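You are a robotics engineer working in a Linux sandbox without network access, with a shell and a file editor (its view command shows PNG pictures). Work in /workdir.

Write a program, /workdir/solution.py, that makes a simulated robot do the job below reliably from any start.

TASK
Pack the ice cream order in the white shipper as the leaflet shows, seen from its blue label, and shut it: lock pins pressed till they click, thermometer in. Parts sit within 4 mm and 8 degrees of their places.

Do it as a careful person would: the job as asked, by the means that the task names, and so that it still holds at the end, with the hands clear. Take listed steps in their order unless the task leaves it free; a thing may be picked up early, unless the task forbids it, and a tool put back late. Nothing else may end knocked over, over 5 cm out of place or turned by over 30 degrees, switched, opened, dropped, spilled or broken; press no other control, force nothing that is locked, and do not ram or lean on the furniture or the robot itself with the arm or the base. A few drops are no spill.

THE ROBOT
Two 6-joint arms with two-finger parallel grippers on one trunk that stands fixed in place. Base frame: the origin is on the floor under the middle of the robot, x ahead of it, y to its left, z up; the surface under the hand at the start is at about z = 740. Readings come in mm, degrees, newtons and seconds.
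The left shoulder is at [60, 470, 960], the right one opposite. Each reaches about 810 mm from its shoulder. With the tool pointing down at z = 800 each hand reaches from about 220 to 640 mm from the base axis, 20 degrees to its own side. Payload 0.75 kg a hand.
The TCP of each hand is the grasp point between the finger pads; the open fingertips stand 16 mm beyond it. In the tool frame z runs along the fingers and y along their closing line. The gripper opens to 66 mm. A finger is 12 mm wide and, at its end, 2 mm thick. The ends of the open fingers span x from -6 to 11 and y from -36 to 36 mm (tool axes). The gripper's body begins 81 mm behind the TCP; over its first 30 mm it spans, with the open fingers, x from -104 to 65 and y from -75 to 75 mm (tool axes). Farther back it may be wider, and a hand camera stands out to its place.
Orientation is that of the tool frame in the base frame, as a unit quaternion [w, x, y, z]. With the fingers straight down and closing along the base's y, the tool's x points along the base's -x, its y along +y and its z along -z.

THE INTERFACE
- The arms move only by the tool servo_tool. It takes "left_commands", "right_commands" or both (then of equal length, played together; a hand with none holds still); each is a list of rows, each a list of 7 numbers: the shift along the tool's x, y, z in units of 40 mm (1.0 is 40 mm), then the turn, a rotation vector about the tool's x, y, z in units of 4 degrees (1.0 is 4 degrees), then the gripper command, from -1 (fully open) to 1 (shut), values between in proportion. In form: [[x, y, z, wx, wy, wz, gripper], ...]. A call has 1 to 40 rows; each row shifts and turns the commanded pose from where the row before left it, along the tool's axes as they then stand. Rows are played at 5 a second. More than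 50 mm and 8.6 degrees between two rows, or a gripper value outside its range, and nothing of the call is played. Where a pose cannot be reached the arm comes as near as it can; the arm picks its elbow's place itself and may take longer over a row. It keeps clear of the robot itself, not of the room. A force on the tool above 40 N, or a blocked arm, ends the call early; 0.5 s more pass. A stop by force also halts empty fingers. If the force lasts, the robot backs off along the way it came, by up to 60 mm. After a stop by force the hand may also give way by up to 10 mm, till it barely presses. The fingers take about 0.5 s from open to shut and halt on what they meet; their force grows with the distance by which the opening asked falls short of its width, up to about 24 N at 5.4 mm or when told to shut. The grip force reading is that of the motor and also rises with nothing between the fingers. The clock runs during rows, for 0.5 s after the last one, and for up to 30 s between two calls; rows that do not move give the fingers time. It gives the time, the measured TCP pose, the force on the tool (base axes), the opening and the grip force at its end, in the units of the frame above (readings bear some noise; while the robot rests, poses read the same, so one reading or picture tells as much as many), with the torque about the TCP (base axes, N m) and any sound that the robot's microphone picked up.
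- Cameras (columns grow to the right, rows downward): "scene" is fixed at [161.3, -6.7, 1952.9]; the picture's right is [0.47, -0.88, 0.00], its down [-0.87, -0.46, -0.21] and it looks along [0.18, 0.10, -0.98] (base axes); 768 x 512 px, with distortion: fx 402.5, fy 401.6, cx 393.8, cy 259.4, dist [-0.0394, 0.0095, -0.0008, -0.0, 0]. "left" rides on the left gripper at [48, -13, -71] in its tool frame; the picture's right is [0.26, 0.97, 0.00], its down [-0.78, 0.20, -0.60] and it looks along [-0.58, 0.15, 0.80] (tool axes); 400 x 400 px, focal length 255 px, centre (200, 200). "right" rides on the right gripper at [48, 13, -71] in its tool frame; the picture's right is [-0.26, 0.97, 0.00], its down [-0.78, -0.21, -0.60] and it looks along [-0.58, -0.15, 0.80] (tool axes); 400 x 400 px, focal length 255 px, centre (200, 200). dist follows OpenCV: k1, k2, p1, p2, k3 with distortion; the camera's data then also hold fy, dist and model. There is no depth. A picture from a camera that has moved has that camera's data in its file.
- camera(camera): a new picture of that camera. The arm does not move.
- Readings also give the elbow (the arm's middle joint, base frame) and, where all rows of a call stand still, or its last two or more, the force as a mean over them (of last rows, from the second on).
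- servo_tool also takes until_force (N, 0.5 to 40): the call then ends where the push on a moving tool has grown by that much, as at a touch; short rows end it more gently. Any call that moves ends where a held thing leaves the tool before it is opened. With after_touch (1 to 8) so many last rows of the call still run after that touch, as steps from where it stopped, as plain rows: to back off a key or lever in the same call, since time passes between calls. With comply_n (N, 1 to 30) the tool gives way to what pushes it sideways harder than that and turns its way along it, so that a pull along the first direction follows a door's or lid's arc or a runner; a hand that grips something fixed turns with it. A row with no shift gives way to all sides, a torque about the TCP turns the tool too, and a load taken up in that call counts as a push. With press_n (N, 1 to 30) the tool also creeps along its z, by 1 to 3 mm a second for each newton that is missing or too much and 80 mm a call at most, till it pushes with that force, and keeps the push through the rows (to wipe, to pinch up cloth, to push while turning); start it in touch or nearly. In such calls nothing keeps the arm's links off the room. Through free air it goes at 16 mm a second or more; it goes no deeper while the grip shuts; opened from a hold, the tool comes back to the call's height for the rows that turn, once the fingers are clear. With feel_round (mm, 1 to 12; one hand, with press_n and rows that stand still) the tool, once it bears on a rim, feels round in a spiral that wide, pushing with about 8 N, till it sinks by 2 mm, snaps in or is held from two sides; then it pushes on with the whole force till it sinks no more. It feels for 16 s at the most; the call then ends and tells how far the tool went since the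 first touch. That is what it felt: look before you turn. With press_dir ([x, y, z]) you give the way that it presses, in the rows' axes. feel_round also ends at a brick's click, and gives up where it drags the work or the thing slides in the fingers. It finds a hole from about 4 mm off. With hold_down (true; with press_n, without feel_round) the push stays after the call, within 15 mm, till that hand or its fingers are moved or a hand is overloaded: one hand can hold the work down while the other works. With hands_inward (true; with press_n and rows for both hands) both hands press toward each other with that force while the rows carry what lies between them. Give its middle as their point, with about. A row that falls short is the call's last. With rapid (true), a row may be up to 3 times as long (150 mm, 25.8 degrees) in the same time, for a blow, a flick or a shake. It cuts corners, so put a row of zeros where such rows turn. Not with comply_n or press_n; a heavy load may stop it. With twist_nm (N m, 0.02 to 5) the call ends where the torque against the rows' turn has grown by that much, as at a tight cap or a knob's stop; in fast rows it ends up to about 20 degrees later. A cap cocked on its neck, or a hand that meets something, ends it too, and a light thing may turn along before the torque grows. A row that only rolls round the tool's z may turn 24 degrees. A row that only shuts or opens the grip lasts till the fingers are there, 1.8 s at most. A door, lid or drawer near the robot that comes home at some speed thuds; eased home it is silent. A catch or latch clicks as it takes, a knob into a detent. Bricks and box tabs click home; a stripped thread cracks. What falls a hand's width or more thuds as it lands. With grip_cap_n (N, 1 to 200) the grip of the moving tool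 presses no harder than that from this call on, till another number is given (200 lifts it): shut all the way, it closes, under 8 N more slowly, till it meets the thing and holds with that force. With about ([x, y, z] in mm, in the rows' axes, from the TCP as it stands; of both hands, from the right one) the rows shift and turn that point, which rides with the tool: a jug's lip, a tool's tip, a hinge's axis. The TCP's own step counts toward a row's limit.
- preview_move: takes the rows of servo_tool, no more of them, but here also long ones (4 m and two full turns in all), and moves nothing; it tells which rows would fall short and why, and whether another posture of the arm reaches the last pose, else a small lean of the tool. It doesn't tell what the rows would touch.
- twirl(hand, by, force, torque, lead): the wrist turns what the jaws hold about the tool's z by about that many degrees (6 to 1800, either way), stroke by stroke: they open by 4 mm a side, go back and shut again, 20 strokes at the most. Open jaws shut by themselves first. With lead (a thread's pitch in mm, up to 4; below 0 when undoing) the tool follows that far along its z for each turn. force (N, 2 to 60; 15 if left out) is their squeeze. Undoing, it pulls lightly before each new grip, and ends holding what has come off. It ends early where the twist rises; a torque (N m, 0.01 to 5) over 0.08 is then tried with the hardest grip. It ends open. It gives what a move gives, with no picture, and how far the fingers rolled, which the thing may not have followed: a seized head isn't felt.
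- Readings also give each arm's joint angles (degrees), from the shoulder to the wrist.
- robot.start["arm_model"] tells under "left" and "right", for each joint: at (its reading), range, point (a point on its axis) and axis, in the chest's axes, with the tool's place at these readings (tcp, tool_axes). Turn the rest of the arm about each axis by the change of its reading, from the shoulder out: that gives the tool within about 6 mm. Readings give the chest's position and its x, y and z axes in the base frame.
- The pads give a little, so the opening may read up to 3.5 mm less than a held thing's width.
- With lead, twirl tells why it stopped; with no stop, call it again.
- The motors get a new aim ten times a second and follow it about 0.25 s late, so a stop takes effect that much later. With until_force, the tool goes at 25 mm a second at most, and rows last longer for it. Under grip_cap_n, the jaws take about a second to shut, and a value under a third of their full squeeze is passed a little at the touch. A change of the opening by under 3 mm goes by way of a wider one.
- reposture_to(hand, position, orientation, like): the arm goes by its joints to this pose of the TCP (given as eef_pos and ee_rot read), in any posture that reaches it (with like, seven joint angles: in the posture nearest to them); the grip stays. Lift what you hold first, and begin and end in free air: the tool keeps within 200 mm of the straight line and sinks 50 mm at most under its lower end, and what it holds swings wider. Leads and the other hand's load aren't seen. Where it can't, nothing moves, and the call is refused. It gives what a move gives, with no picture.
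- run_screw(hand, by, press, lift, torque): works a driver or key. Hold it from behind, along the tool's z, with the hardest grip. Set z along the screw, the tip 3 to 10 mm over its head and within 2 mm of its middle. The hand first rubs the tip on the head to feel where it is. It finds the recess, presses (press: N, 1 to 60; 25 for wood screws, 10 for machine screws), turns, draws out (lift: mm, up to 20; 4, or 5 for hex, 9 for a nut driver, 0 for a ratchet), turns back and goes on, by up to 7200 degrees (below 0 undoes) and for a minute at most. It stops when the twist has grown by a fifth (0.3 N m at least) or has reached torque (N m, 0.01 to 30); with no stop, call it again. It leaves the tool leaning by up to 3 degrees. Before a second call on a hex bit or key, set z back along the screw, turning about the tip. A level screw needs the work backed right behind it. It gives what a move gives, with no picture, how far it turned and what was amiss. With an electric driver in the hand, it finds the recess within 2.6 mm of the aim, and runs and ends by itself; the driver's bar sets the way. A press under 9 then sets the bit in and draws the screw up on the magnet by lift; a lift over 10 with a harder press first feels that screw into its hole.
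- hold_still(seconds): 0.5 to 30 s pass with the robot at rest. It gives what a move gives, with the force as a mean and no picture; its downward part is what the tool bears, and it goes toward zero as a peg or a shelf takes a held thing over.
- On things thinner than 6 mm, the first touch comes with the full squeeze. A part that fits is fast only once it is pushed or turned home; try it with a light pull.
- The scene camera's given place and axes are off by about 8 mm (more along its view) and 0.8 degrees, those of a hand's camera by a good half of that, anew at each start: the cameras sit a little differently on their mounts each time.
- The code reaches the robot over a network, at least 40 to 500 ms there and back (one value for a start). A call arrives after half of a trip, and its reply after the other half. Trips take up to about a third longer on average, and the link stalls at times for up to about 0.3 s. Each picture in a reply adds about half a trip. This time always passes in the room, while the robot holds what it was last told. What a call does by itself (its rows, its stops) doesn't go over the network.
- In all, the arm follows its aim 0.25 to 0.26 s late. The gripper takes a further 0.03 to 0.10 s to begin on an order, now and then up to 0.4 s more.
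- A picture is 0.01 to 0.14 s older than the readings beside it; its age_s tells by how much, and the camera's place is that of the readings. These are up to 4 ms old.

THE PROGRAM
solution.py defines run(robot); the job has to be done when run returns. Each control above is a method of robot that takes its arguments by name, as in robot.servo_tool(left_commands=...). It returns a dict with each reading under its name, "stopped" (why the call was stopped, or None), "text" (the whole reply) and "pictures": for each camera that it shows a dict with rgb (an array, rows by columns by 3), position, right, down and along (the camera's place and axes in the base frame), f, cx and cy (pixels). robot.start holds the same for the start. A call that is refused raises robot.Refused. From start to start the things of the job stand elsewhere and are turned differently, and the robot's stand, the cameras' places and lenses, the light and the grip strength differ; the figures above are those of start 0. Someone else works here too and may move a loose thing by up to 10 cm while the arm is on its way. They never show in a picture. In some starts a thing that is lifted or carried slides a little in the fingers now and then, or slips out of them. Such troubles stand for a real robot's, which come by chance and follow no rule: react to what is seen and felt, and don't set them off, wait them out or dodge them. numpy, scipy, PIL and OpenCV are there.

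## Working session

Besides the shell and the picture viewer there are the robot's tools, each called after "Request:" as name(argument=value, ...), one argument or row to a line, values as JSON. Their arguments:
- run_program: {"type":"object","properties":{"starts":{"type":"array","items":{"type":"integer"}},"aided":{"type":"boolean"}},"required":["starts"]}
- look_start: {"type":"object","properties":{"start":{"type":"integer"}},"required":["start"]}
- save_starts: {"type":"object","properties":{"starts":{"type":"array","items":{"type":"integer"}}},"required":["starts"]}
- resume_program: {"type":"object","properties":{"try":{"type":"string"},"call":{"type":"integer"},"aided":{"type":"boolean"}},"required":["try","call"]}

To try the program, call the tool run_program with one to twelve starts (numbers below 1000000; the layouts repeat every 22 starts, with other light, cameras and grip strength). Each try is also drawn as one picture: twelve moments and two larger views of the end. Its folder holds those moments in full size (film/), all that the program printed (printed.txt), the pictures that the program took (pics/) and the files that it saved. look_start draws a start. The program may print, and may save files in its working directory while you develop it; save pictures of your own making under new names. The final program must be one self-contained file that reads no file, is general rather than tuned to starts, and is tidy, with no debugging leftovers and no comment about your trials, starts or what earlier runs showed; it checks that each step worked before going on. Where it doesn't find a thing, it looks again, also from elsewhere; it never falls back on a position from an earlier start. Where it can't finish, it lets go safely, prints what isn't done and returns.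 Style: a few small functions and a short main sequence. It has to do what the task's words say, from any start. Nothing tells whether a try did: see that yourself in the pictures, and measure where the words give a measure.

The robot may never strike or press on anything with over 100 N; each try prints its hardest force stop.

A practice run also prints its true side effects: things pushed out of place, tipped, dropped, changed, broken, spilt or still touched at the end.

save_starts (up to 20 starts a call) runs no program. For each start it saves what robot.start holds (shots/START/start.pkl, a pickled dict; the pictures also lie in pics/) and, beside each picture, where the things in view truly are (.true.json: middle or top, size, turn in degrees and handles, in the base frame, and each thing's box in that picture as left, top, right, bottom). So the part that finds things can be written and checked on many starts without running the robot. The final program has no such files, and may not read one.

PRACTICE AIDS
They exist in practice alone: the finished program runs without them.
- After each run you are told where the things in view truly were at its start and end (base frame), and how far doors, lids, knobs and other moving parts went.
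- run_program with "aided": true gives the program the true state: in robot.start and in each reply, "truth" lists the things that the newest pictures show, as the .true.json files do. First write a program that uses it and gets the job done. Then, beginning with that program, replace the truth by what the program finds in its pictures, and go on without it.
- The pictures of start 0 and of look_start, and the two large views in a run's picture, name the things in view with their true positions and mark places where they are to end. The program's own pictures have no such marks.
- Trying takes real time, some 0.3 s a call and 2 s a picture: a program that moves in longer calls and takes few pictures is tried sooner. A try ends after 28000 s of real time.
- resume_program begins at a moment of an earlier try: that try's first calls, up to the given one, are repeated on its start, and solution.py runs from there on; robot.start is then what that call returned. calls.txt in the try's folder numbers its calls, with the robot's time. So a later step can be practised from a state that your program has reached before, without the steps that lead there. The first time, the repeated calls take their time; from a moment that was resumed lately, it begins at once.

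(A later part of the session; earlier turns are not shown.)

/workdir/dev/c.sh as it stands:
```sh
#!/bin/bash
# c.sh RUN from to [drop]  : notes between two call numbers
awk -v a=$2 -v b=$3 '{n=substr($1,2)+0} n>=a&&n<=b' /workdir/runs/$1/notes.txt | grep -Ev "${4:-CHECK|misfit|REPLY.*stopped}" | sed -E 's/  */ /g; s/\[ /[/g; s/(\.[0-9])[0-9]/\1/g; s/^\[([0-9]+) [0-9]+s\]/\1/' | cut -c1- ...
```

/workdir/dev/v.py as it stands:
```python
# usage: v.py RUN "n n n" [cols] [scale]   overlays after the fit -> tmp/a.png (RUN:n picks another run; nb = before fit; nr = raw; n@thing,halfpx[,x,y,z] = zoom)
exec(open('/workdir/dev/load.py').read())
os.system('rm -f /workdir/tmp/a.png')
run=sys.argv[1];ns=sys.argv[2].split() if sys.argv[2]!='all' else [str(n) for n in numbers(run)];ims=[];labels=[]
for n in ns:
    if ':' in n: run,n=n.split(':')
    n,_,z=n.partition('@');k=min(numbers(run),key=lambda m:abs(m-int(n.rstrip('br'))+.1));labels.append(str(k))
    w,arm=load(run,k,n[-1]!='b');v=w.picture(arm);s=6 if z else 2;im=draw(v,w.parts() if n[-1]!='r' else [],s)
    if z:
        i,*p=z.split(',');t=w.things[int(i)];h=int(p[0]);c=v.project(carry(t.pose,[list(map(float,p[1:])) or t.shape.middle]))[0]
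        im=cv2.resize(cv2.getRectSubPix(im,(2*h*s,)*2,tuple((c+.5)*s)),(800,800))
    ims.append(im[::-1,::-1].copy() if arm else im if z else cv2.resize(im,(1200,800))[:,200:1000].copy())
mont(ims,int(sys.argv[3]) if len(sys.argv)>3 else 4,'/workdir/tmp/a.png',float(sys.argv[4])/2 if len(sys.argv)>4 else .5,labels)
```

```bash
cd /workdir; cat dev/sum.sh; dev/sum.sh 034 2>&1 | cut -c1-200 | head -90
```

```text
#!/bin/bash
for r in /workdir/runs/$1_*; do echo "== $(basename $r) verdicts $(grep -c VERDICT $r/notes.txt) $(grep END $r/notes.txt)"; grep -E "MISHAP|STOCK|found in hand" $r/notes.txt | sed -E 's/  */ /g; s/^\[([0-9]+) [0-9]+s\]/\1/; s/; the commanded.*//; s/did not get there \(stopped in row//' | cut -c1-110 | head -${2:-10}; done
== 034_start101 verdicts 17 [916 1876s] END real 1975 cpu 173
62 STOCK lock pin False 2
== 034_start102 verdicts 17 [985 1875s] END real 1703 cpu 172
== 034_start104 verdicts 17 [1199 2430s] END real 2198 cpu 237
62 STOCK lock pin True 2
157 STOCK lock pin True 4
277 STOCK lock pin True 2
395 MISHAP the left arm  12 (left hand): the held thing left the tool
400 STOCK strawberry cup False 0
404 STOCK lock pin True 2
675 MISHAP the left arm  12 (left hand): the held thing left the tool
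680 STOCK pistachio cup False 0
== 034_start107 verdicts 17 [1044 2130s] END real 2001 cpu 173
694 STOCK lock pin True 3
820 STOCK lock pin True 2
== 034_start108 verdicts 17 [1013 1926s] END real 1801 cpu 204
18 MISHAP the divider rack stands the other way round
== 034_start109 verdicts 17 [995 2022s] END real 1873 cpu 199
507 MISHAP the chocolate cup has moved
508 STOCK chocolate cup False 2
== 034_start111 verdicts 17 [1117 2287s] END real 2144 cpu 218
240 STOCK short divider True 2
529 MISHAP the left arm  7 (left hand): the held thing left the tool
534 STOCK chocolate cup False 0
580 MISHAP the right arm  7 (right hand): the held thing left the tool
585 STOCK pistachio cup False 0
1041 MISHAP the left arm  7 (left hand): the held thing left the tool
1046 STOCK thermometer False 0
== 034_start113 verdicts 17 [1089 2182s] END real 2042 cpu 229
18 MISHAP the divider rack stands the other way round
51 MISHAP the first pictures do not agree
201 STOCK lock pin True 16
284 STOCK lock pin True 2
466 STOCK lock pin True 2
654 STOCK lock pin True 2
775 STOCK lock pin True 2
847 STOCK lock pin True 2
== 034_start114 verdicts 17 [984 1983s] END real 1839 cpu 184
```

```bash
cd /workdir; dev/c.sh 034_start113 0 110 "zzz" 70 | cut -c1-210
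```

```text
5 furniture lid True [473.9 542.9 740. 0. 0. 8.1]
5 furniture shipper True [634.6 153.2 740. 0. 0. 177.8]
5 furniture divider rack True [331.9 167.5 740. -0. -0. 89.2]
5 furniture brick tray True [458.8 -170.5 740. -0. -0. -0.8]
7 fingers True [0.3 0.7 -4.0 -0.2 -0.2 -0.0]
8 look L sh0:90 brtr3:15! icbr7:98
10 look L li1:98
12 look L sh0:94 brtr3:77 dira2:86 icbr7:89 icbr8:100 icbr9:98 shdi5:0! icbr10:98
14 look L dira2:72 li1:98 lodi4:89 shdi6:72 sh0:98 shdi5:21!
16 look L dira2:70 brtr3:83 lodi4:88 shdi6:79 shdi5:52!
18 look L brtr3:69 dira2:35! icbr7:87 shdi5:42! icbr8:95 lodi4:94 icbr9:95 sh0:60 icbr10:78
18 offset [0.9 0.1 -0.3 -1.2 1.6 1.8] [0.4 0.1 0.1 0.0 0.1 0.2 ] [0.7 0.3 -3.9 -0.3 -0.4 -0.0]
18 rack 0.2 0.4
18 MISHAP the divider rack stands the other way round
18 CHECKPOINT mishap
23 furniture lid True [474.2 542.1 740. 0. 0. 8.1]
23 furniture shipper True [634.6 152.3 740. 0. -0. 177.9 ]
23 furniture divider rack True [332.2 165.2 740. -0. -0. -90.1]
23 furniture brick tray True [458.7 -171.6 740. -0. -0. -0.7]
25 fingers True [0.3 0.7 -4.1 -0.2 -0.2 -0.0]
26 look L sh0:91 brtr3:82 icbr7:95
28 look L li1:100 dira2:89 sh0:76
30 look L sh0:90 dira2:93 brtr3:74 lodi4:94 shdi6:95 shdi5:48! icbr7:93 icbr9:94 icbr8:94 icbr10:100
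32 look L dira2:98 brtr3:96 lodi4:96 shdi6:95
35 look L dira2:90 li1:97 sh0:84 lodi4:92 shdi5:100 shdi6:100
37 look L dira2:85 li1:93 shdi5:100 lodi4:86
37 offset [1.0 0.3 -0.5 -1.3 1.4 1.9] [0.5 0.1 0.1 0.0 0.1 0.1] [0.7 0.6 -4.0 -0.3 -0.4 -0.0]
37 rack 0.4 0.2
40 fingers True [-5.2 -0.8 -3.7 -0.1 -0.5 -0.2]
41 look R sh0:75 brtr3:56 icbr7:37! icbr9:59 icbr8:69 icbr10:78
43 look R brtr3:69 sh0:52! icbr8:76 icbr9:76 icbr7:68 icbr10:79
45 look R sh0:69 dira2:69 brtr3:53! li1:84 icbr7:7! icbr8:63 lodi4:65 shdi6:86 shdi5:24! icbr9:66
47 look R brtr3:60 dira2:47! sh0:57 icbr7:19! shdi6:0!
49 look R brtr3:54! dira2:52! icbr10:86 shdi6:23! icbr9:42! sh0:47! icbr7:14! icbr8:25! lodi4:54!
51 look R brtr3:39! icbr10:52! icbr9:73 icbr8:84 icbr7:86
51 offset [0.7 -0.3 0.2 0.8 1.2 1.9 ] [0.1 0.2 0.3 0.1 0.1 0.2] [-5.1 -1.5 -3.7 -0.6 -0.4 -0.0]
51 MISHAP the first pictures do not agree
51 CHECKPOINT mishap
56 furniture lid True [473.8 542.2 740. 0. 0. 8.1]
56 furniture shipper True [634.6 152.6 740. 0. -0. 177.8]
56 furniture divider rack True [332.6 165.8 740. -0. -0. -90.2]
56 furniture brick tray True [458.5 -171.0 740. -0. -0. -0.8]
58 fingers True [0.1 0.7 -4.2 -0.2 -0.1 -0.0]
59 look L sh0:94 brtr3:86 icbr7:98
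61 look L sh0:79 li1:99 dira2:95
63 look L sh0:93 dira2:95 brtr3:72 shdi6:90 lodi4:95 icbr7:91
65 look L dira2:91 brtr3:65 lodi4:96 shdi6:97 icbr7:100 shdi5:88 sh0:100
68 look L dira2:87 li1:98 sh0:81 lodi4:95 shdi5:94 shdi6:99
70 look L li1:97 dira2:82 shdi5:100
70 offset [1.0 0.0 -0.1 -1.2 1.4 1.8] [0.4 0.1 0.1 0.0 0.0 0.1] [0.4 0.6 -4.2 -0.2 -0.3 -0.1 ]
70 rack 0.3 0.2
73 fingers True [-5.2 -0.8 -3.8 -0.1 -0.5 -0.2]
74 look R brtr3:85 sh0:76 icbr8:96 icbr9:91 icbr7:98 icbr10:87 dira2:99
76 look R brtr3:67 sh0:86 icbr10:90 icbr9:98 icbr8:99 icbr7:99 dira2:100
78 look R sh0:88 dira2:91 brtr3:91 lodi4:88 li1:96 shdi6:91 shdi5:91 icbr7:97
80 look R dira2:94 brtr3:90 sh0:67 lodi4:100 shdi6:90 shdi5:81
82 look R brtr3:55 icbr9:86 icbr10:94 dira2:26! icbr8:88
84 look R brtr3:84 icbr9:99 icbr10:100 icbr8:91
84 offset [-0.9 -0.7 0.6 2.8 0.6 -0.9] [0.0 0.1 0.2 0.0 0.1 0.2 ] [-5.1 -0.9 -3.8 -0.2 -0.6 -0.2]
84 candidates strawberry cup (0.4, array([414., -240., 774.]), 0) (0.2, array([336., -89., 774.]), 0) (0.2, array([496., -333., 766.]), 0) [0, 65, 68, 70]
86 look R brtr3:79 sh0:84 stcu11:96 icbr8:98 icbr7:97 icbr9:98 icbr10:98 dira2:91 li1:97
86 candidates strawberry cup (0.3, array([336., -164., 774.]), 0) (0.2, array([336., -89., 774.]), 0) (0.2, array([496., -333., 766.]), 0) [0, 65, 68, 70]
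88 look R sh0:79 dira2:85 brtr3:58 li1:95 stcu12:92 stcu11:91 icbr9:61 lodi4:94 shdi6:41! shdi5:85 icbr8:37! icbr7:94
88 candidates chocolate cup (0.5, array([497., -334., 766.]), 0) (0.4, array([454., -13., 766.]), 0) (0.2, array([415., -165., 774.]), 0) [0, 65, 68, 70]
90 look R brtr3:88 chcu13:95 icbr10:82
90 candidates chocolate cup (0.4, array([452., -14., 766.]), 0) (0.2, array([415., -165., 774.]), 0) (0.2, array([336., -89., 774.]), 0) [0, 65, 68, 70]
92 look R sh0:72 brtr3:85 chcu14:95 icbr7:49! dira2:100 icbr8:69
92 candidates pistachio cup (0.6, array([415., -164., 774.]), 0) (0.6, array([337., -87., 774.]), 0) (0.1, array([807., 707., 766.]), 0) [0, 65, 68, 70]
94 look R brtr3:69 stcu11:94 picu15:92 icbr7:100 icbr8:85 sh0:79 icbr9:72 chcu13:96 icbr10:82 chcu14:91 stcu12:100
94 candidates pistachio cup (0.6, array([335., -87., 774.]), 0) (0.1, array([451., -448., 766.]), 0) (0.1, array([806., 706., 766.]), 0) [0, 65, 68, 70]
```

Request:
run_program(
  starts=[110,112,115,116,117,118,119,120,122],
  aided=true,
)

```text
start 110: the program ran to its end; ended at 1947 s after 1012 calls; force stops 0; side effects: none; picture: runs/035_start110/film.png
truly, at the start (base frame, mm): insulated shipper middle [557.0, 171.0, 788.0], turned -91.0 degrees; shipper lid middle [493.0, 574.0, 768.0], turned -90.0 degrees; slim ice brick middle [549.0, -90.0, 789.0], turned 0.0 degrees; slim ice brick middle [549.0, -140.0, 789.0], turned 0.0 degrees; slim ice brick middle [549.0, -190.0, 789.0], turned 0.0 degrees; slim ice brick middle [549.0, -240.0, 789.0], turned 0.0 degrees; strawberry ice cream cup middle [334.0, -208.0, 774.0], turned -112.0 degrees; strawberry ice cream cup middle [498.0, -360.0, 766.0], turned 93.0 degrees; chocolate ice cream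 cup middle [298.0, -307.0, 766.0], turned 148.0 degrees; chocolate ice cream cup middle [406.0, -78.0, 774.0], turned 87.0 degrees; pistachio ice cream cup middle [328.0, -93.0, 774.0], turned -99.0 degrees; pistachio ice cream cup middle [392.0, -347.0, 766.0], turned -18.0 degrees; long card divider middle [356.0, 190.0, 768.0], turned -90.0 degrees; short card divider middle [314.0, 268.0, 768.0], turned -90.0 degrees; short card divider middle [314.0, 112.0, 768.0], turned -90.0 degrees; dial thermometer middle [359.0, 322.0, 778.0], turned -90.0 degrees
truly, at the end (base frame, mm): insulated shipper middle [523.0, 188.0, 788.0], turned -90.0 degrees; shipper lid middle [524.0, 189.0, 853.0], turned 90.0 degrees; dial thermometer middle [525.0, 188.0, 865.0], turned -147.0 degrees; lock pin middle [523.0, 19.0, 833.0], turned -74.0 degrees; lock pin middle [524.0, 357.0, 834.0], turned -59.0 degrees; teal t-shirt middle [461.0, -569.0, 784.0], its own corners (two of the hem, then the upper outer ends) [[473.0, -638.0, 741.0], [469.0, -428.0, 749.0], [522.0, -515.0, 741.0], [512.0, -554.0, 741.0]], the middle of its top edge [534.0, -499.0, 741.0], 14% lying open; narrow tray middle [334.0, 171.0, 767.0], turned -90.0 degrees; frozen goods tray middle [466.0, -165.0, 751.0], turned -90.0 degrees
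The order is packed and shut.

start 112: the program ran to its end; ended at 1954 s after 975 calls; force stops 0; side effects: none; picture: runs/035_start112/film.png
truly, at the start (base frame, mm): insulated shipper middle [559.0, 189.0, 788.0], turned -88.0 degrees; shipper lid middle [479.0, 560.0, 768.0], turned 166.0 degrees; slim ice brick middle [549.0, -90.0, 789.0], turned 0.0 degrees; slim ice brick middle [549.0, -140.0, 789.0], turned 0.0 degrees; slim ice brick middle [549.0, -190.0, 789.0], turned 0.0 degrees; slim ice brick middle [549.0, -240.0, 789.0], turned 0.0 degrees; strawberry ice cream cup middle [341.0, -165.0, 774.0], turned -90.0 degrees; strawberry ice cream cup middle [361.0, -381.0, 766.0], turned 23.0 degrees; chocolate ice cream cup middle [341.0, -240.0, 774.0], turned -65.0 degrees; chocolate ice cream cup middle [419.0, -90.0, 774.0], turned -90.0 degrees; pistachio ice cream cup middle [643.0, -341.0, 766.0], turned -153.0 degrees; pistachio ice cream cup middle [419.0, -165.0, 774.0], turned -65.0 degrees; long card divider middle [356.0, 190.0, 768.0], turned -90.0 degrees; short card divider middle [314.0, 268.0, 768.0], turned -90.0 degrees; short card divider middle [314.0, 112.0, 768.0], turned -90.0 degrees; dial thermometer middle [359.0, 322.0, 778.0], turned -90.0 degrees
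truly, at the end (base frame, mm): insulated shipper middle [518.0, 237.0, 788.0], turned -83.0 degrees; shipper lid middle [518.0, 237.0, 853.0], turned 97.0 degrees; dial thermometer middle [517.0, 237.0, 865.0], turned -123.0 degrees; lock pin middle [496.0, 405.0, 834.0], turned -21.0 degrees; lock pin middle [539.0, 69.0, 834.0], turned -142.0 degrees; teal t-shirt middle [461.0, -569.0, 784.0], its own corners (two of the hem, then the upper outer ends) [[473.0, -638.0, 741.0], [469.0, -428.0, 749.0], [522.0, -515.0, 741.0], [512.0, -554.0, 741.0]], the middle of its top edge [534.0, -499.0, 741.0], 14% lying open; narrow tray middle [336.0, 171.0, 767.0], turned -90.0 degrees; frozen goods tray middle [466.0, -165.0, 751.0], turned -90.0 degrees
Mishap: the pistachio cup has moved.
The order is packed and shut.

start 115: the program ran to its end; ended at 1858 s after 940 calls; force stops 0; side effects: none; picture: runs/035_start115/film.png
truly, at the start (base frame, mm): insulated shipper middle [590.0, 214.0, 788.0], turned -92.0 degrees; shipper lid middle [509.0, 544.0, 768.0], turned 0.0 degrees; slim ice brick middle [599.0, -40.0, 789.0], turned 0.0 degrees; slim ice brick middle [599.0, -90.0, 789.0], turned 0.0 degrees; slim ice brick middle [599.0, -140.0, 789.0], turned 0.0 degrees; slim ice brick middle [599.0, -190.0, 789.0], turned 0.0 degrees; strawberry ice cream cup middle [391.0, -115.0, 774.0], turned -90.0 degrees; strawberry ice cream cup middle [469.0, -190.0, 774.0], turned -115.0 degrees; chocolate ice cream cup middle [381.0, -314.0, 766.0], turned 72.0 degrees; chocolate ice cream cup middle [571.0, -293.0, 766.0], turned 65.0 degrees; pistachio ice cream cup middle [391.0, -40.0, 774.0], turned -40.0 degrees; pistachio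 ice cream cup middle [469.0, -115.0, 774.0], turned -65.0 degrees; long card divider middle [406.0, 240.0, 768.0], turned -90.0 degrees; short card divider middle [364.0, 318.0, 768.0], turned -90.0 degrees; short card divider middle [364.0, 162.0, 768.0], turned -90.0 degrees; dial thermometer middle [306.0, 399.0, 769.0], turned -163.0 degrees
truly, at the end (base frame, mm): insulated shipper middle [574.0, 227.0, 788.0], turned -84.0 degrees; shipper lid middle [574.0, 227.0, 853.0], turned -84.0 degrees; dial thermometer middle [574.0, 227.0, 865.0], turned 144.0 degrees; lock pin middle [555.0, 395.0, 833.0], turned 155.0 degrees; lock pin middle [592.0, 59.0, 834.0], turned 112.0 degrees; teal t-shirt middle [511.0, -519.0, 784.0], its own corners (two of the hem, then the upper outer ends) [[523.0, -588.0, 741.0], [519.0, -378.0, 749.0], [572.0, -465.0, 741.0], [562.0, -504.0, 741.0]], the middle of its top edge [584.0, -449.0, 741.0], 14% lying open; narrow tray middle [385.0, 220.0, 767.0], turned -90.0 degrees; frozen goods tray middle [516.0, -116.0, 751.0], turned -90.0 degrees
The order is packed and shut.

start 116: the program ran to its end; ended at 1813 s after 950 calls; force stops 0; side effects: none; picture: runs/035_start116/film.png
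truly, at the start (base frame, mm): insulated shipper middle [617.0, 314.0, 788.0], turned -93.0 degrees; shipper lid middle [522.0, 674.0, 768.0], turned -4.0 degrees; slim ice brick middle [599.0, 60.0, 789.0], turned 0.0 degrees; slim ice brick middle [599.0, 10.0, 789.0], turned 0.0 degrees; slim ice brick middle [599.0, -40.0, 789.0], turned 0.0 degrees; slim ice brick middle [599.0, -90.0, 789.0], turned 0.0 degrees; strawberry ice cream cup middle [486.0, -196.0, 766.0], turned 170.0 degrees; strawberry ice cream cup middle [469.0, -90.0, 774.0], turned -115.0 degrees; chocolate ice cream cup middle [391.0, -90.0, 774.0], turned -65.0 degrees; chocolate ice cream cup middle [469.0, 60.0, 774.0], turned -90.0 degrees; pistachio ice cream cup middle [391.0, 60.0, 774.0], turned -40.0 degrees; pistachio ice cream cup middle [469.0, -15.0, 774.0], turned -65.0 degrees; long card divider middle [406.0, 340.0, 768.0], turned -90.0 degrees; short card divider middle [364.0, 418.0, 768.0], turned -90.0 degrees; short card divider middle [364.0, 262.0, 768.0], turned -90.0 degrees; dial thermometer middle [468.0, 479.0, 769.0], turned 154.0 degrees
truly, at the end (base frame, mm): insulated shipper middle [573.0, 351.0, 788.0], turned -84.0 degrees; shipper lid middle [574.0, 350.0, 853.0], turned -84.0 degrees; dial thermometer middle [574.0, 350.0, 865.0], turned 19.0 degrees; lock pin middle [555.0, 519.0, 833.0], turned -44.0 degrees; lock pin middle [591.0, 183.0, 833.0], turned -128.0 degrees; teal t-shirt middle [511.0, -419.0, 784.0], its own corners (two of the hem, then the upper outer ends) [[523.0, -488.0, 741.0], [519.0, -278.0, 749.0], [573.0, -365.0, 741.0], [562.0, -404.0, 741.0]], the middle of its top edge [584.0, -349.0, 741.0], 14% lying open; narrow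 tray middle [386.0, 316.0, 767.0], turned -89.0 degrees
The order is packed and shut.

start 117: the program ran to its end; ended at 2060 s after 898 calls; force stops 0; side effects: none; picture: runs/035_start117/film.png
truly, at the start (base frame, mm): insulated shipper middle [528.0, 278.0, 788.0], turned -93.0 degrees; shipper lid middle [475.0, 617.0, 768.0], turned 1.0 degrees; slim ice brick middle [549.0, 10.0, 789.0], turned 0.0 degrees; slim ice brick middle [549.0, -40.0, 789.0], turned 0.0 degrees; slim ice brick middle [549.0, -90.0, 789.0], turned 0.0 degrees; slim ice brick middle [549.0, -140.0, 789.0], turned 0.0 degrees; strawberry ice cream cup middle [323.0, -249.0, 766.0], turned -180.0 degrees; strawberry ice cream cup middle [340.0, -110.0, 774.0], turned -3.0 degrees; chocolate ice cream cup middle [629.0, -271.0, 766.0], turned -143.0 degrees; chocolate ice cream cup middle [419.0, 10.0, 774.0], turned -90.0 degrees; pistachio ice cream cup middle [341.0, 10.0, 774.0], turned -40.0 degrees; pistachio ice cream cup middle [425.0, -110.0, 774.0], turned 97.0 degrees; long card divider middle [356.0, 290.0, 768.0], turned -90.0 degrees; short card divider middle [314.0, 368.0, 768.0], turned -90.0 degrees; short card divider middle [314.0, 212.0, 768.0], turned -90.0 degrees; dial thermometer middle [359.0, 422.0, 778.0], turned -90.0 degrees
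truly, at the end (base frame, mm): insulated shipper middle [528.0, 275.0, 788.0], turned -92.0 degrees; shipper lid middle [528.0, 275.0, 853.0], turned -92.0 degrees; dial thermometer middle [529.0, 274.0, 865.0], turned -159.0 degrees; lock pin middle [534.0, 444.0, 833.0], turned -94.0 degrees; lock pin middle [522.0, 106.0, 833.0], turned 111.0 degrees; teal t-shirt middle [461.0, -469.0, 784.0], its own corners (two of the hem, then the upper outer ends) [[473.0, -538.0, 741.0], [469.0, -328.0, 749.0], [522.0, -415.0, 741.0], [512.0, -454.0, 741.0]], the middle of its top edge [534.0, -399.0, 741.0], 14% lying open; narrow tray middle [337.0, 270.0, 767.0], turned -90.0 degrees
The order is packed and shut.

start 118: the program ran to its end; ended at 2055 s after 944 calls; force stops 0; side effects: none; picture: runs/035_start118/film.png
truly, at the start (base frame, mm): insulated shipper middle [597.0, 223.0, 788.0], turned -86.0 degrees; shipper lid middle [530.0, 592.0, 768.0], turned -10.0 degrees; slim ice brick middle [599.0, -40.0, 789.0], turned 0.0 degrees; slim ice brick middle [599.0, -90.0, 789.0], turned 0.0 degrees; slim ice brick middle [599.0, -140.0, 789.0], turned 0.0 degrees; slim ice brick middle [599.0, -190.0, 789.0], turned 0.0 degrees; strawberry ice cream cup middle [319.0, -172.0, 766.0], turned -135.0 degrees; strawberry ice cream cup middle [428.0, -280.0, 766.0], turned -123.0 degrees; chocolate ice cream cup middle [718.0, -259.0, 766.0], turned 113.0 degrees; chocolate ice cream cup middle [469.0, -40.0, 774.0], turned -90.0 degrees; pistachio ice cream cup middle [391.0, -40.0, 774.0], turned -40.0 degrees; pistachio ice cream cup middle [424.0, -140.0, 774.0], turned 99.0 degrees; long card divider middle [406.0, 240.0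, 768.0], turned -90.0 degrees; short card divider middle [364.0, 318.0, 768.0], turned -90.0 degrees; short card divider middle [364.0, 162.0, 768.0], turned -90.0 degrees; dial thermometer middle [409.0, 372.0, 778.0], turned -90.0 degrees
truly, at the end (base frame, mm): insulated shipper middle [567.0, 270.0, 788.0], turned -84.0 degrees; shipper lid middle [567.0, 270.0, 853.0], turned -84.0 degrees; dial thermometer middle [567.0, 271.0, 865.0], turned -137.0 degrees; lock pin middle [585.0, 102.0, 834.0], turned -95.0 degrees; lock pin middle [550.0, 438.0, 833.0], turned 35.0 degrees; teal t-shirt middle [511.0, -519.0, 784.0], its own corners (two of the hem, then the upper outer ends) [[523.0, -588.0, 741.0], [519.0, -378.0, 749.0], [573.0, -465.0, 741.0], [562.0, -504.0, 741.0]], the middle of its top edge [584.0, -449.0, 741.0], 14% lying open; narrow tray middle [384.0, 220.0, 767.0], turned -90.0 degrees
Mishap: the pistachio cup has moved.
The order is packed and shut.

start 119: the program ran to its end; ended at 1943 s after 992 calls; force stops 0; side effects: none; picture: runs/035_start119/film.png
truly, at the start (base frame, mm): insulated shipper middle [570.0, 188.0, 788.0], turned -88.0 degrees; shipper lid middle [477.0, 564.0, 768.0], turned -2.0 degrees; slim ice brick middle [549.0, -90.0, 789.0], turned 0.0 degrees; slim ice brick middle [549.0, -140.0, 789.0], turned 0.0 degrees; slim ice brick middle [549.0, -190.0, 789.0], turned 0.0 degrees; slim ice brick middle [549.0, -240.0, 789.0], turned 0.0 degrees; strawberry ice cream cup middle [341.0, -165.0, 774.0], turned -90.0 degrees; strawberry ice cream cup middle [419.0, -240.0, 774.0], turned -115.0 degrees; chocolate ice cream cup middle [305.0, -351.0, 766.0], turned 77.0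 degrees; chocolate ice cream cup middle [419.0, -90.0, 774.0], turned -90.0 degrees; pistachio ice cream cup middle [341.0, -90.0, 774.0], turned -40.0 degrees; pistachio ice cream cup middle [419.0, -165.0, 774.0], turned -65.0 degrees; long card divider middle [356.0, 190.0, 768.0], turned -90.0 degrees; short card divider middle [314.0, 268.0, 768.0], turned -90.0 degrees; short card divider middle [314.0, 112.0, 768.0], turned -90.0 degrees; dial thermometer middle [359.0, 322.0, 778.0], turned -90.0 degrees
truly, at the end (base frame, mm): insulated shipper middle [520.0, 250.0, 788.0], turned -86.0 degrees; shipper lid middle [521.0, 250.0, 853.0], turned -86.0 degrees; dial thermometer middle [520.0, 251.0, 865.0], turned -135.0 degrees; lock pin middle [533.0, 82.0, 833.0], turned -166.0 degrees; lock pin middle [507.0, 419.0, 834.0], turned 40.0 degrees; teal t-shirt middle [461.0, -569.0, 784.0], its own corners (two of the hem, then the upper outer ends) [[473.0, -638.0, 741.0], [469.0, -428.0, 749.0], [522.0, -515.0, 741.0], [512.0, -554.0, 741.0]], the middle of its top edge [534.0, -499.0, 741.0], 14% lying open; narrow tray middle [333.0, 169.0, 767.0], turned -89.0 degrees; frozen goods tray middle [466.0, -165.0, 751.0], turned -90.0 degrees
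Mishap: the chocolate cup has swung in the fingers.
Mishap: the chocolate cup has swung in the fingers.
Mishap: the chocolate cup has swung in the fingers.
Mishap: the chocolate cup has swung in the fingers.
Mishap: the chocolate cup has swung in the fingers.
The order is packed and shut.

start 120: the program ran to its end; ended at 2090 s after 1115 calls; force stops 0; side effects: none; picture: runs/035_start120/film.png
truly, at the start (base frame, mm): insulated shipper middle [547.0, 162.0, 788.0], turned -89.0 degrees; shipper lid middle [460.0, 495.0, 768.0], turned -1.0 degrees; slim ice brick middle [567.0, -86.0, 789.0], turned 0.0 degrees; slim ice brick middle [567.0, -136.0, 789.0], turned 0.0 degrees; slim ice brick middle [567.0, -186.0, 789.0], turned 0.0 degrees; slim ice brick middle [567.0, -236.0, 789.0], turned 0.0 degrees; strawberry ice cream cup middle [501.0, -348.0, 766.0], turned 137.0 degrees; strawberry ice cream cup middle [437.0, -236.0, 774.0], turned -115.0 degrees; chocolate ice cream cup middle [327.0, -360.0, 766.0], turned -38.0 degrees; chocolate ice cream cup middle [437.0, -86.0, 774.0], turned -90.0 degrees; pistachio ice cream cup middle [359.0, -85.0, 774.0], turned -40.0 degrees; pistachio ice cream cup middle [437.0, -161.0, 774.0], turned -65.0 degrees; long card divider middle [356.0, 190.0, 768.0], turned -90.0 degrees; short card divider middle [314.0, 268.0, 768.0], turned -90.0 degrees; short card divider middle [314.0, 112.0, 768.0], turned -90.0 degrees; dial thermometer middle [359.0, 322.0, 778.0], turned -90.0 degrees
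truly, at the end (base frame, mm): insulated shipper middle [520.0, 175.0, 788.0], turned -89.0 degrees; shipper lid middle [520.0, 175.0, 853.0], turned -89.0 degrees; dial thermometer middle [519.0, 176.0, 865.0], turned -125.0 degrees; lock pin middle [515.0, 344.0, 833.0], turned 146.0 degrees; teal t-shirt middle [462.0, -569.0, 784.0], its own corners (two of the hem, then the upper outer ends) [[473.0, -638.0, 741.0], [469.0, -428.0, 749.0], [523.0, -515.0, 741.0], [512.0, -554.0, 741.0]], the middle of its top edge [534.0, -499.0, 741.0], 14% lying open; narrow tray middle [333.0, 170.0, 767.0], turned -90.0 degrees; frozen goods tray middle [484.0, -161.0, 751.0], turned -90.0 degrees
Mishap: the left arm did not get there (stopped in row 13 (left hand): the held thing left the tool; the commanded pose is now the measured one).
The order is packed and shut.

start 122: the program ran to its end; ended at 1767 s after 929 calls; force stops 0; side effects: none; picture: runs/035_start122/film.png
truly, at the start (base frame, mm): insulated shipper middle [590.0, 318.0, 788.0], turned -93.0 degrees; shipper lid middle [522.0, 734.0, 768.0], turned -4.0 degrees; slim ice brick middle [599.0, 60.0, 789.0], turned 0.0 degrees; slim ice brick middle [599.0, 10.0, 789.0], turned 0.0 degrees; slim ice brick middle [599.0, -40.0, 789.0], turned 0.0 degrees; slim ice brick middle [599.0, -90.0, 789.0], turned 0.0 degrees; strawberry ice cream cup middle [391.0, -15.0, 774.0], turned -90.0 degrees; strawberry ice cream cup middle [469.0, -90.0, 774.0], turned -115.0 degrees; chocolate ice cream cup middle [391.0, -90.0, 774.0], turned -65.0 degrees; chocolate ice cream cup middle [564.0, -222.0, 766.0], turned -59.0 degrees; pistachio ice cream cup middle [391.0, 60.0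, 774.0], turned -40.0 degrees; pistachio ice cream cup middle [469.0, -15.0, 774.0], turned -65.0 degrees; long card divider middle [406.0, 340.0, 768.0], turned -90.0 degrees; short card divider middle [364.0, 418.0, 768.0], turned -90.0 degrees; short card divider middle [364.0, 262.0, 768.0], turned -90.0 degrees; dial thermometer middle [497.0, 587.0, 769.0], turned -122.0 degrees
truly, at the end (base frame, mm): insulated shipper middle [566.0, 397.0, 788.0], turned -84.0 degrees; shipper lid middle [565.0, 398.0, 853.0], turned -84.0 degrees; dial thermometer middle [565.0, 399.0, 865.0], turned -179.0 degrees; lock pin middle [548.0, 565.0, 834.0], turned 171.0 degrees; lock pin middle [585.0, 229.0, 834.0], turned -130.0 degrees; narrow tray middle [384.0, 322.0, 767.0], turned -90.0 degrees; teal t-shirt middle [511.0, -419.0, 784.0], its own corners (two of the hem, then the upper outer ends) [[523.0, -488.0, 741.0], [519.0, -278.0, 749.0], [573.0, -365.0, 741.0], [562.0, -404.0, 741.0]], the middle of its top edge [584.0, -349.0, 741.0], 14% lying open
Mishap: the chocolate cup has moved.
The order is packed and shut.
```

```bash
cd /workdir; dev/sum.sh 035 16 2>&1 | cut -c1-200 | head -70; grep VERDICT runs/035_start120/notes.txt | tail -4
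```

```text
== 035_start110 verdicts 17 [1012 1947s] END real 1821 cpu 155
== 035_start112 verdicts 17 [975 1954s] END real 1922 cpu 185
455 MISHAP the pistachio cup has moved
456 STOCK pistachio cup False 2
== 035_start115 verdicts 17 [940 1858s] END real 1716 cpu 149
== 035_start116 verdicts 17 [950 1813s] END real 1762 cpu 148
231 found in hand 0 [ 0.19 0.1 -0.16 -0.1 -4.07 -0.24]
== 035_start117 verdicts 17 [898 2060s] END real 1838 cpu 130
237 STOCK lock pin True 2
304 found in hand -20 [-8.87 0.45 -0.85 1.1 8.43 -0.23]
== 035_start118 verdicts 17 [944 2054s] END real 1926 cpu 147
231 MISHAP the pistachio cup has moved
232 STOCK pistachio cup False 1
== 035_start119 verdicts 17 [992 1943s] END real 1854 cpu 194
65 STOCK chocolate cup False 2
538 found in hand -20 [ 3.23 -0.18 -2.43 -0.37 -19.95 -0.05]
539 MISHAP the chocolate cup has swung in the fingers
543 MISHAP the chocolate cup has swung in the fingers
548 found in hand -20 [ 6.65 -0.38 -4.09 -0.74 -15.92 0.11]
549 MISHAP the chocolate cup has swung in the fingers
556 found in hand 20 [ 0.7 -0.92 -0.71 -0.39 0.1 0.05]
557 MISHAP the chocolate cup has swung in the fingers
560 found in hand -20 [ 4.51 -0.59 3.63 -1.37 -13.54 0.08]
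561 MISHAP the chocolate cup has swung in the fingers
== 035_start120 verdicts 17 [1115 2090s] END real 2073 cpu 174
317 MISHAP the left arm  13 (left hand): the held thing left the tool
322 STOCK chocolate cup False 0
== 035_start122 verdicts 17 [929 1767s] END real 1741 cpu 200
406 MISHAP the chocolate cup has moved
407 STOCK chocolate cup False 2
458 found in hand 0 [ 1.31 -0.17 -0.04 -0.6 -4.75 -0.02]
[950 1795s] VERDICT lid [-1.    0.03  0.  ] tilt 0
[1000 1887s] VERDICT lock pin [-0.07  0.9  -0.5 ] tilt 0
[1064 2000s] VERDICT lock pin [0.04 1.05 0.5 ] tilt 0
[1108 2071s] VERDICT thermometer [-0.62 -1.38 -0.84] tilt 0
```

```bash
cd /workdir; dev/c.sh 035_start119 528 580 "lower|CHECKPOINT|look S" 50 | sed -E 's/(sh0|li1|dira2|brtr3|lodi4|shdi[56]|icbr[0-9]+|stcu1[12]|picu1[56]|lopi1[78]|th19):[0-9]+!? ?//g' | cut -c1-150; python dev/v.py 035_start119 "535 536 538b 538 539 548 549 556 560" 3 1.1
```

```text
529 at grasp [-0.1 -0.4 -0.7 0.0 0.2 -0.3] [51. 59. 45. 0. 76. 6.]
531 gripped 52.6
532 stop seat 1.0 0
535 look R chcu14:95 chcu13:88
536 look L chcu13:98
538 look R chcu14:95 chcu13:35!
538 found in hand -20 [3.2 -0.1 -2.4 -0.3 -19.9 -0.0]
539 look L chcu13:64
539 MISHAP the chocolate cup has swung in the fingers
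540 stop seat 6.0 0
542 look R chcu14:95 chcu13:80
543 look L chcu14:100 chcu13:81
543 MISHAP the chocolate cup has swung in the fingers
544 stop seat 1.9 0
548 look R chcu14:84 chcu13:26!
548 found in hand -20 [6.6 -0.3 -4.0 -0.7 -15.9 0.1]
549 look L chcu14:94 chcu13:72
549 MISHAP the chocolate cup has swung in the fingers
550 stop seat 5.1 0
553 look R chcu14:80 chcu13:77
554 look L chcu14:89 chcu13:66
556 look R chcu14:79 chcu13:48!
556 found in hand 20 [0.7 -0.9 -0.7 -0.3 0.1 0.0]
557 look L chcu14:87 chcu13:88
557 MISHAP the chocolate cup has swung in the fingers
558 stop seat 6.2 0
560 look R chcu14:84 chcu13:52!
560 found in hand -20 [4.5 -0.5 3.6 -1.3 -13.5 0.0]
561 look L chcu14:80 chcu13:73
561 MISHAP the chocolate cup has swung in the fingers
562 stop seat 2.8 0
564 look R chcu14:84 chcu13:57
565 look L chcu14:96 chcu13:79
567 look R chcu14:84 chcu13:66
568 look L chcu14:100 chcu13:83
569 over [1. -0.0 0.2 0.1 -0.1 0.0] in hand [1.5 -0.7 0.1 -1.6 -3.0 0.5 ] [28. 35. 77. 1. 72. -13.]
```

View /workdir/tmp/a.png

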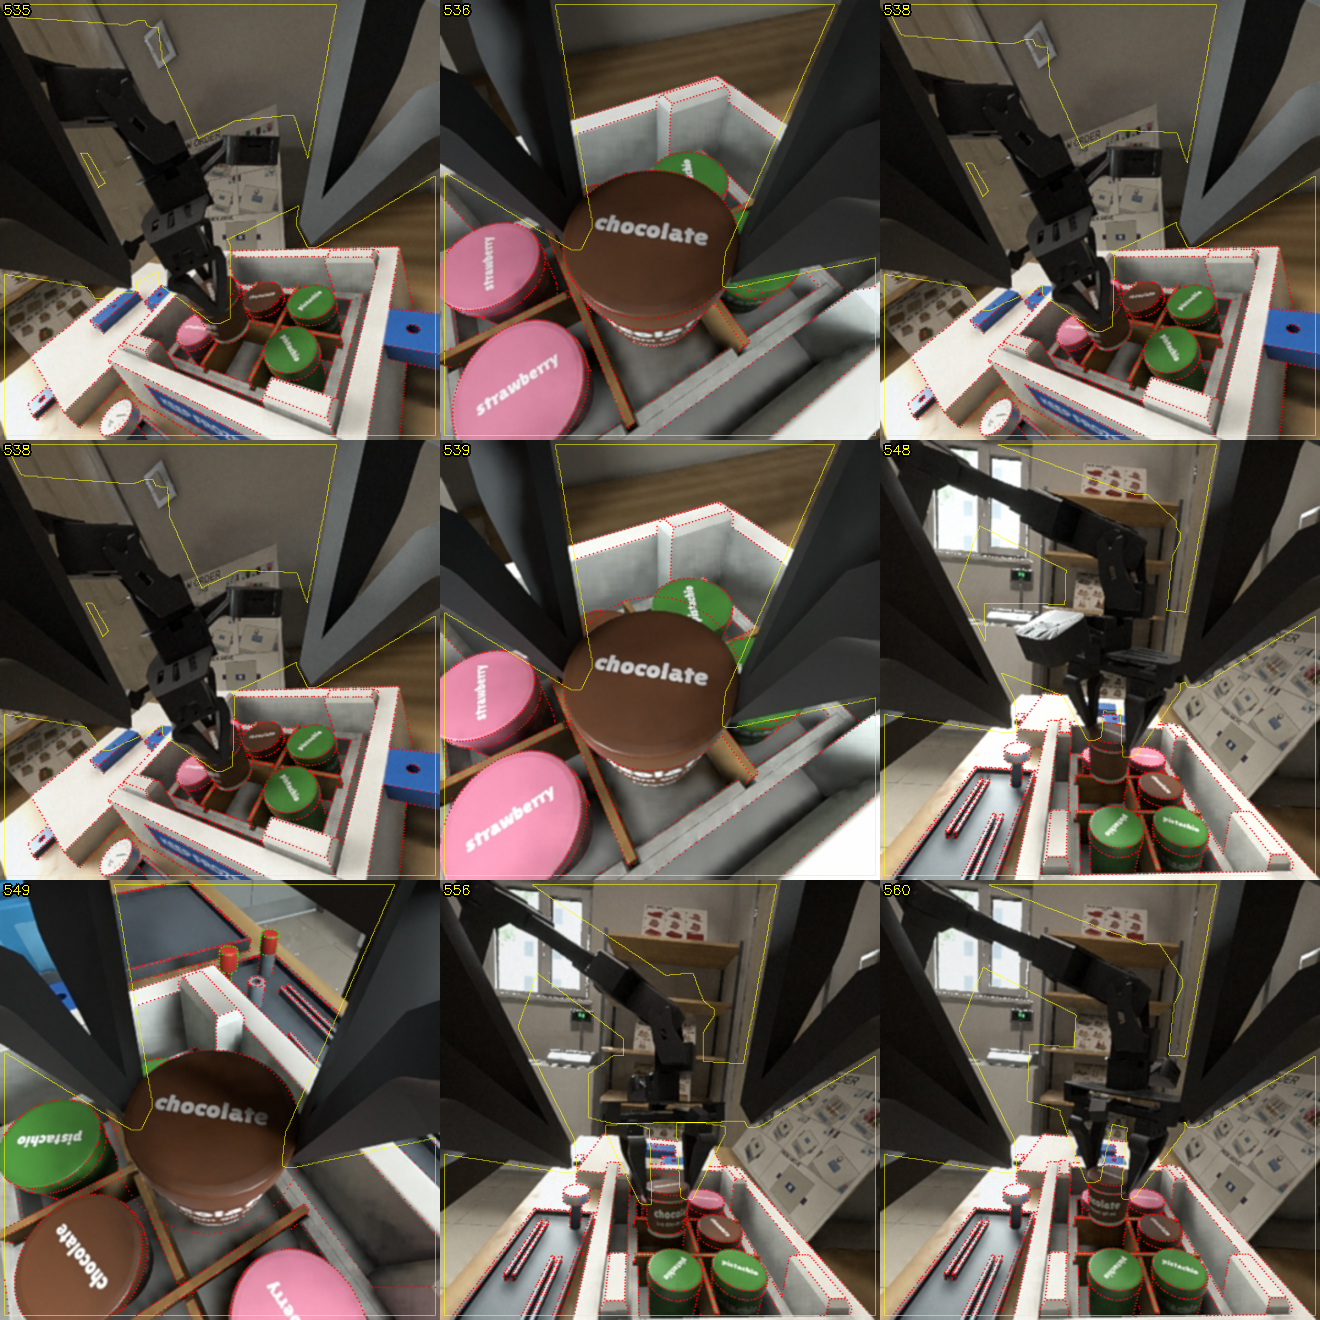

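```bash
cd /workdir; cat dev/hooks.py | head -100; for r in runs/02[79]_* runs/03[0345]_*; do grep -B1 -A1 "found in hand" $r/notes.txt | grep -v "^--" | sed -E 's/  */ /g; s/^\[([0-9]+) [0-9]+s\]/\1/' | awk -v r=$(basename $r) '/found in hand/{print r, prev, "|", $0} {prev=$3" "$NF}' ; done | cut -c1-130 | head -50
```

```text
# ---- development hooks
import pickle, time, os, traceback
np.set_printoptions(precision=2, suppress=True, linewidth=190)
MOVES = []
_LOG = {"t": 0, "calls": 0, "pic": 0, "t0": time.time(), "file": None}


def note(*a):
    a = [round(float(v), 2) if isinstance(v, (float, np.floating)) else v for v in a]
    print(f"[{_LOG['calls']} {_LOG['t']:.0f}s]", *a, file=_LOG["file"], flush=True)


def _bodies(w): return w.things + [w.scene, w.left.camera, w.right.camera, w.left, w.right]


def snapshot(w):
    B = _bodies(w); ix = lambda b: None if b is None else B.index(b)
    return dict(mean=w.belief.mean.copy(), cov=w.belief.cov.copy(), room=w.room, berth=w.berth and w.berth.local, clicked=[t.clicked for t in w.things], misses=[t.misses for t in w.things],
                things=[(t.base, ix(t.parent), t.found, t.home and w.seats.index(t.home)) for t in w.things], scene=w.scene.base,
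                arms=[dict(bias=a.bias.copy(), friction=a.friction.copy(), command=a.command, opening=a.opening, angles=a.angles, width=a.width,
                           held=ix(a.held), grasp=a.grasp and vars(a.grasp)) for a in w.arms])


def restore(w, s):
    B = _bodies(w); w.belief.mean, w.belief.cov, w.room, w.scene.base = s["mean"].copy(), s["cov"].copy(), s["room"], s["scene"]
    w.berth = None if s.get("berth") is None else Place(SHIPPER, None, s["berth"], 0)
    for t, c in zip(w.things, s.get("clicked", [])): t.clicked = c
    for t, c in zip(w.things, s.get("misses", [])): t.misses = c
    for t, (base, p, f, h) in zip(w.things, s["things"]):
        t.base, t.parent, t.found = base, None if p is None else B[p], f
        t.home = None if h is None else w.seats[h]
    for a, d in zip(w.arms, s["arms"]):
        vars(a).update(d); a.held = None if d["held"] is None else B[d["held"]]; a.grasp = d["grasp"] and Grasp(d["grasp"]["pose"], d["grasp"]["width"])


class Logged:
    def __init__(s, robot):
        s.robot, s.start, s.Refused, s.world, s.truth = robot, robot.start, robot.Refused, None, robot.start.get("truth")
        os.makedirs("d", exist_ok=True); _LOG["file"] = open("notes.txt", "w")
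        if RESUME: s.start = pickle.load(open(f"/workdir/runs/{RESUME.split(':')[0]}/d/start.pkl", "rb"))
        pickle.dump(dict(s.start), open("d/start.pkl", "wb"))

    def __getattr__(s, name):
        def call(**kw):
            _LOG["calls"] += 1
            if RESUME.count(":") == 2 and _LOG["calls"] > int(RESUME.split(":")[2]): finish(s.world); raise RuntimeError("dev stop")
            r = getattr(s.robot, name)(**kw); _LOG["t"] = r.get("time", _LOG["t"]); s.truth = r.get("truth") or s.truth
            if name == "camera":
                _LOG["pic"] = _LOG["calls"]
                pickle.dump(dict(cam=kw["camera"], pic=r["pictures"][kw["camera"]], state=snapshot(s.world), truth=s.truth), open(f"d/{_LOG['calls']}.pkl", "wb"))
            elif name != "preview_move":
                odd = {k: v for k, v in r.items() if not k.startswith(("left_", "right_", "chest", "left j", "right j")) and k not in ("text", "time", "pictures", "truth", "stops so far", "stopped") and v is not None}
                if odd: note("REPLY", name, odd)
            return r
        return call


def tag(w, t): return t.name[:2] + t.name.split()[-1][:2] * (" " in t.name) + str(w.things.index(t))


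def seen(w, view):
    note("look", "L" if view.camera is w.left.camera else "R" if view.camera is w.right.camera else "S",
         " ".join(f"{tag(w, t)}:{s * 100:.0f}{'!' * bool(s < MATCH)}" for t, s in view.shares.items() if s is not None))
    s = snapshot(w); s["cov"] = s["cov"][:1, :1]
    pickle.dump(s, open(f"d/{_LOG['pic']}.after.pkl", "wb")); view.number = _LOG["pic"]


def checkpoint(w, what):
    note("CHECKPOINT", what); pickle.dump(snapshot(w), open(f"d/cp{_LOG['calls']}.pkl", "wb"))


def keep_views(w, views): pickle.dump([(getattr(v, "number", None), v.pose) for v in views], open("d/views.pkl", "wb")); checkpoint(w, "views")


def report(w):
    for t in w.things:
        c = [q for q in w.robot.truth or [] if all(k in q["name"] for k in t.name.split())]
        if c and t.found:
            q = min(c, key=lambda q: norm(q["centre"] - t.middle))
            note("truth", tag(w, t), t.middle - q["centre"], (to_step(t.pose)[5] - q["yaw"] + 90) % 180 - 90)


def finish(w):
    pickle.dump(MOVES, open("d/moves.pkl", "wb")); note("END real", round(time.time() - _LOG["t0"]), "cpu", round(time.process_time()))


def resume(robot, w):
    robot.world = w
    if RESUME:
        run, n = RESUME.split(":")[:2]; restore(w, pickle.load(open(f"/workdir/runs/{run}/d/cp{n}.pkl", "rb"))); _LOG["calls"] = int(n)


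def verdict(w, t, seat):
    T = w.robot.truth or []; S = [q for q in T if "insulated" in q["name"]]; c = [q for q in T if all(k in q["name"] for k in t.name.split())]
    if S and c:
        P = at(*S[0]["centre"][:2], 740) @ about(Z, S[0]["yaw"]); m = carry(P @ inv(w.shipper.pose) @ seat.pose, t.shape.middle); q = min(c, key=lambda q: norm(q["centre"] - m))
        note("VERDICT", t.name, P[:3, :3].T @ (q["centre"] - m), "tilt", q["tilt"])
    else: note("VERDICT", t.name)
027_start45 R shdi6:48! | 193 found in hand 0 [-0.65 0.13 0.03 0.21 -6.31 -0.07]
027_start46 R sh0:96 | 847 found in hand 20 [-3.57 -0.17 8.82 0.37 6.72 -0.1 ]
029_start67 R stcu11:55! | 493 found in hand 0 [ -1.04 -0.35 -6.9 -4.22 -17.06 -0.74]
029_start67 R stcu11:33! | 649 found in hand 0 [ 8.67 -2.06 -3.6 -4.97 -54.2 -2.5 ]
030_start82 R shdi6:54! | 342 found in hand 0 [ 5.67 0.04 -2.58 0. -20.86 -0.28]
030_start82 R shdi6:42! | 405 found in hand 0 [ 1.93 0.02 0.04 -0.12 8.17 0.22]
030_start82 R stcu12:54! | 822 found in hand 0 [ 1.53 0.06 5.11 0.61 -2.78 0.28]
030_start92 R stcu11:43! | 599 found in hand 20 [-10.55 0.07 3.32 0.13 53.76 0.24]
030_start95 R lodi4:52! | 196 found in hand 0 [-14.88 0.68 -3.97 0.88 8.43 0.91]
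030_start95 R lodi4:50! | 295 found in hand 0 [ 4.67 0.76 -11.12 0.37 0.21 0.28]
030_start95 R lodi4:42! | 425 found in hand 40 [ -7.32 0.78 -16.59 0.15 5.32 -0.53]
030_start95 R lodi4:53! | 428 found in hand -20 [ 6.45 0.57 -17.24 0.1 1.19 -0.34]
030_start95 R lodi4:49! | 451 found in hand 0 [ 1.59 -0.36 -18.5 -0.36 8.38 0.17]
030_start95 R lodi4:51! | 491 found in hand 0 [ -9.52 -0.25 -17.5 -0.42 4.27 0.44]
033_start100 R chcu14:18! | 410 found in hand 60 [-21.12 -0.11 11.88 -0.17 51.95 0.13]
033_start100 L chcu14:37! | 415 found in hand -60 [ 0.46 -0.6 -0.36 -1.67 -0.88 0.14]
033_start108 R lopi18:52! | 73 found in hand 0 [ 0.04 0.01 -1.09 -0.19 1.39 0.01]
033_start108 R lopi18:46! | 82 found in hand 0 [-2.87 -0.01 -3.17 -0.28 17.83 0.05]
033_start108 R shdi6:38! | 258 found in hand -40 [ 9.24 0.14 -0. -0.1 -39.02 -0.09]
033_start108 R shdi6:32! | 307 found in hand 0 [ 2.9 -0.25 5.65 -0.27 15.84 -0.28]
033_start108 R shdi5:46! | 544 found in hand 0 [-1.22 -0.02 3.82 -0.44 22.1 -0.04]
033_start108 R shdi5:51! | 741 found in hand 0 [ 2.56 -0.03 0.08 -0.02 -5.33 -0.16]
033_start108 R shdi6:52! | 788 found in hand 0 [ 3.26 0.1 -0.86 0.34 -10.94 -0.25]
033_start113 R lodi4:45! | 184 found in hand 0 [-6.11 0.04 -1.19 -0.38 -5.8 0.35]
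033_start113 R shdi6:48! | 240 found in hand 0 [-1.74 -0.03 0.17 -0.52 14.76 -0.34]
033_start113 R shdi6:50! | 247 found in hand 0 [-4.37 0.07 0.81 -0.01 30.36 -0.44]
033_start113 R shdi6:50! | 295 found in hand 0 [-4.31 0.07 -1.87 -0.62 10.88 -0.49]
033_start113 R shdi6:46! | 334 found in hand 60 [-7.82 0.08 11.95 -0.41 75.82 0.01]
035_start116 R shdi6:52! | 231 found in hand 0 [ 0.19 0.1 -0.16 -0.1 -4.07 -0.24]
035_start117 R picu16:55! | 304 found in hand -20 [-8.87 0.45 -0.85 1.1 8.43 -0.23]
035_start119 R chcu13:35! | 538 found in hand -20 [ 3.23 -0.18 -2.43 -0.37 -19.95 -0.05]
035_start119 R chcu13:26! | 548 found in hand -20 [ 6.65 -0.38 -4.09 -0.74 -15.92 0.11]
035_start119 R chcu13:48! | 556 found in hand 20 [ 0.7 -0.92 -0.71 -0.39 0.1 0.05]
035_start119 R chcu13:52! | 560 found in hand -20 [ 4.51 -0.59 3.63 -1.37 -13.54 0.08]
035_start122 R chcu14:54! | 458 found in hand 0 [ 1.31 -0.17 -0.04 -0.6 -4.75 -0.02]
```

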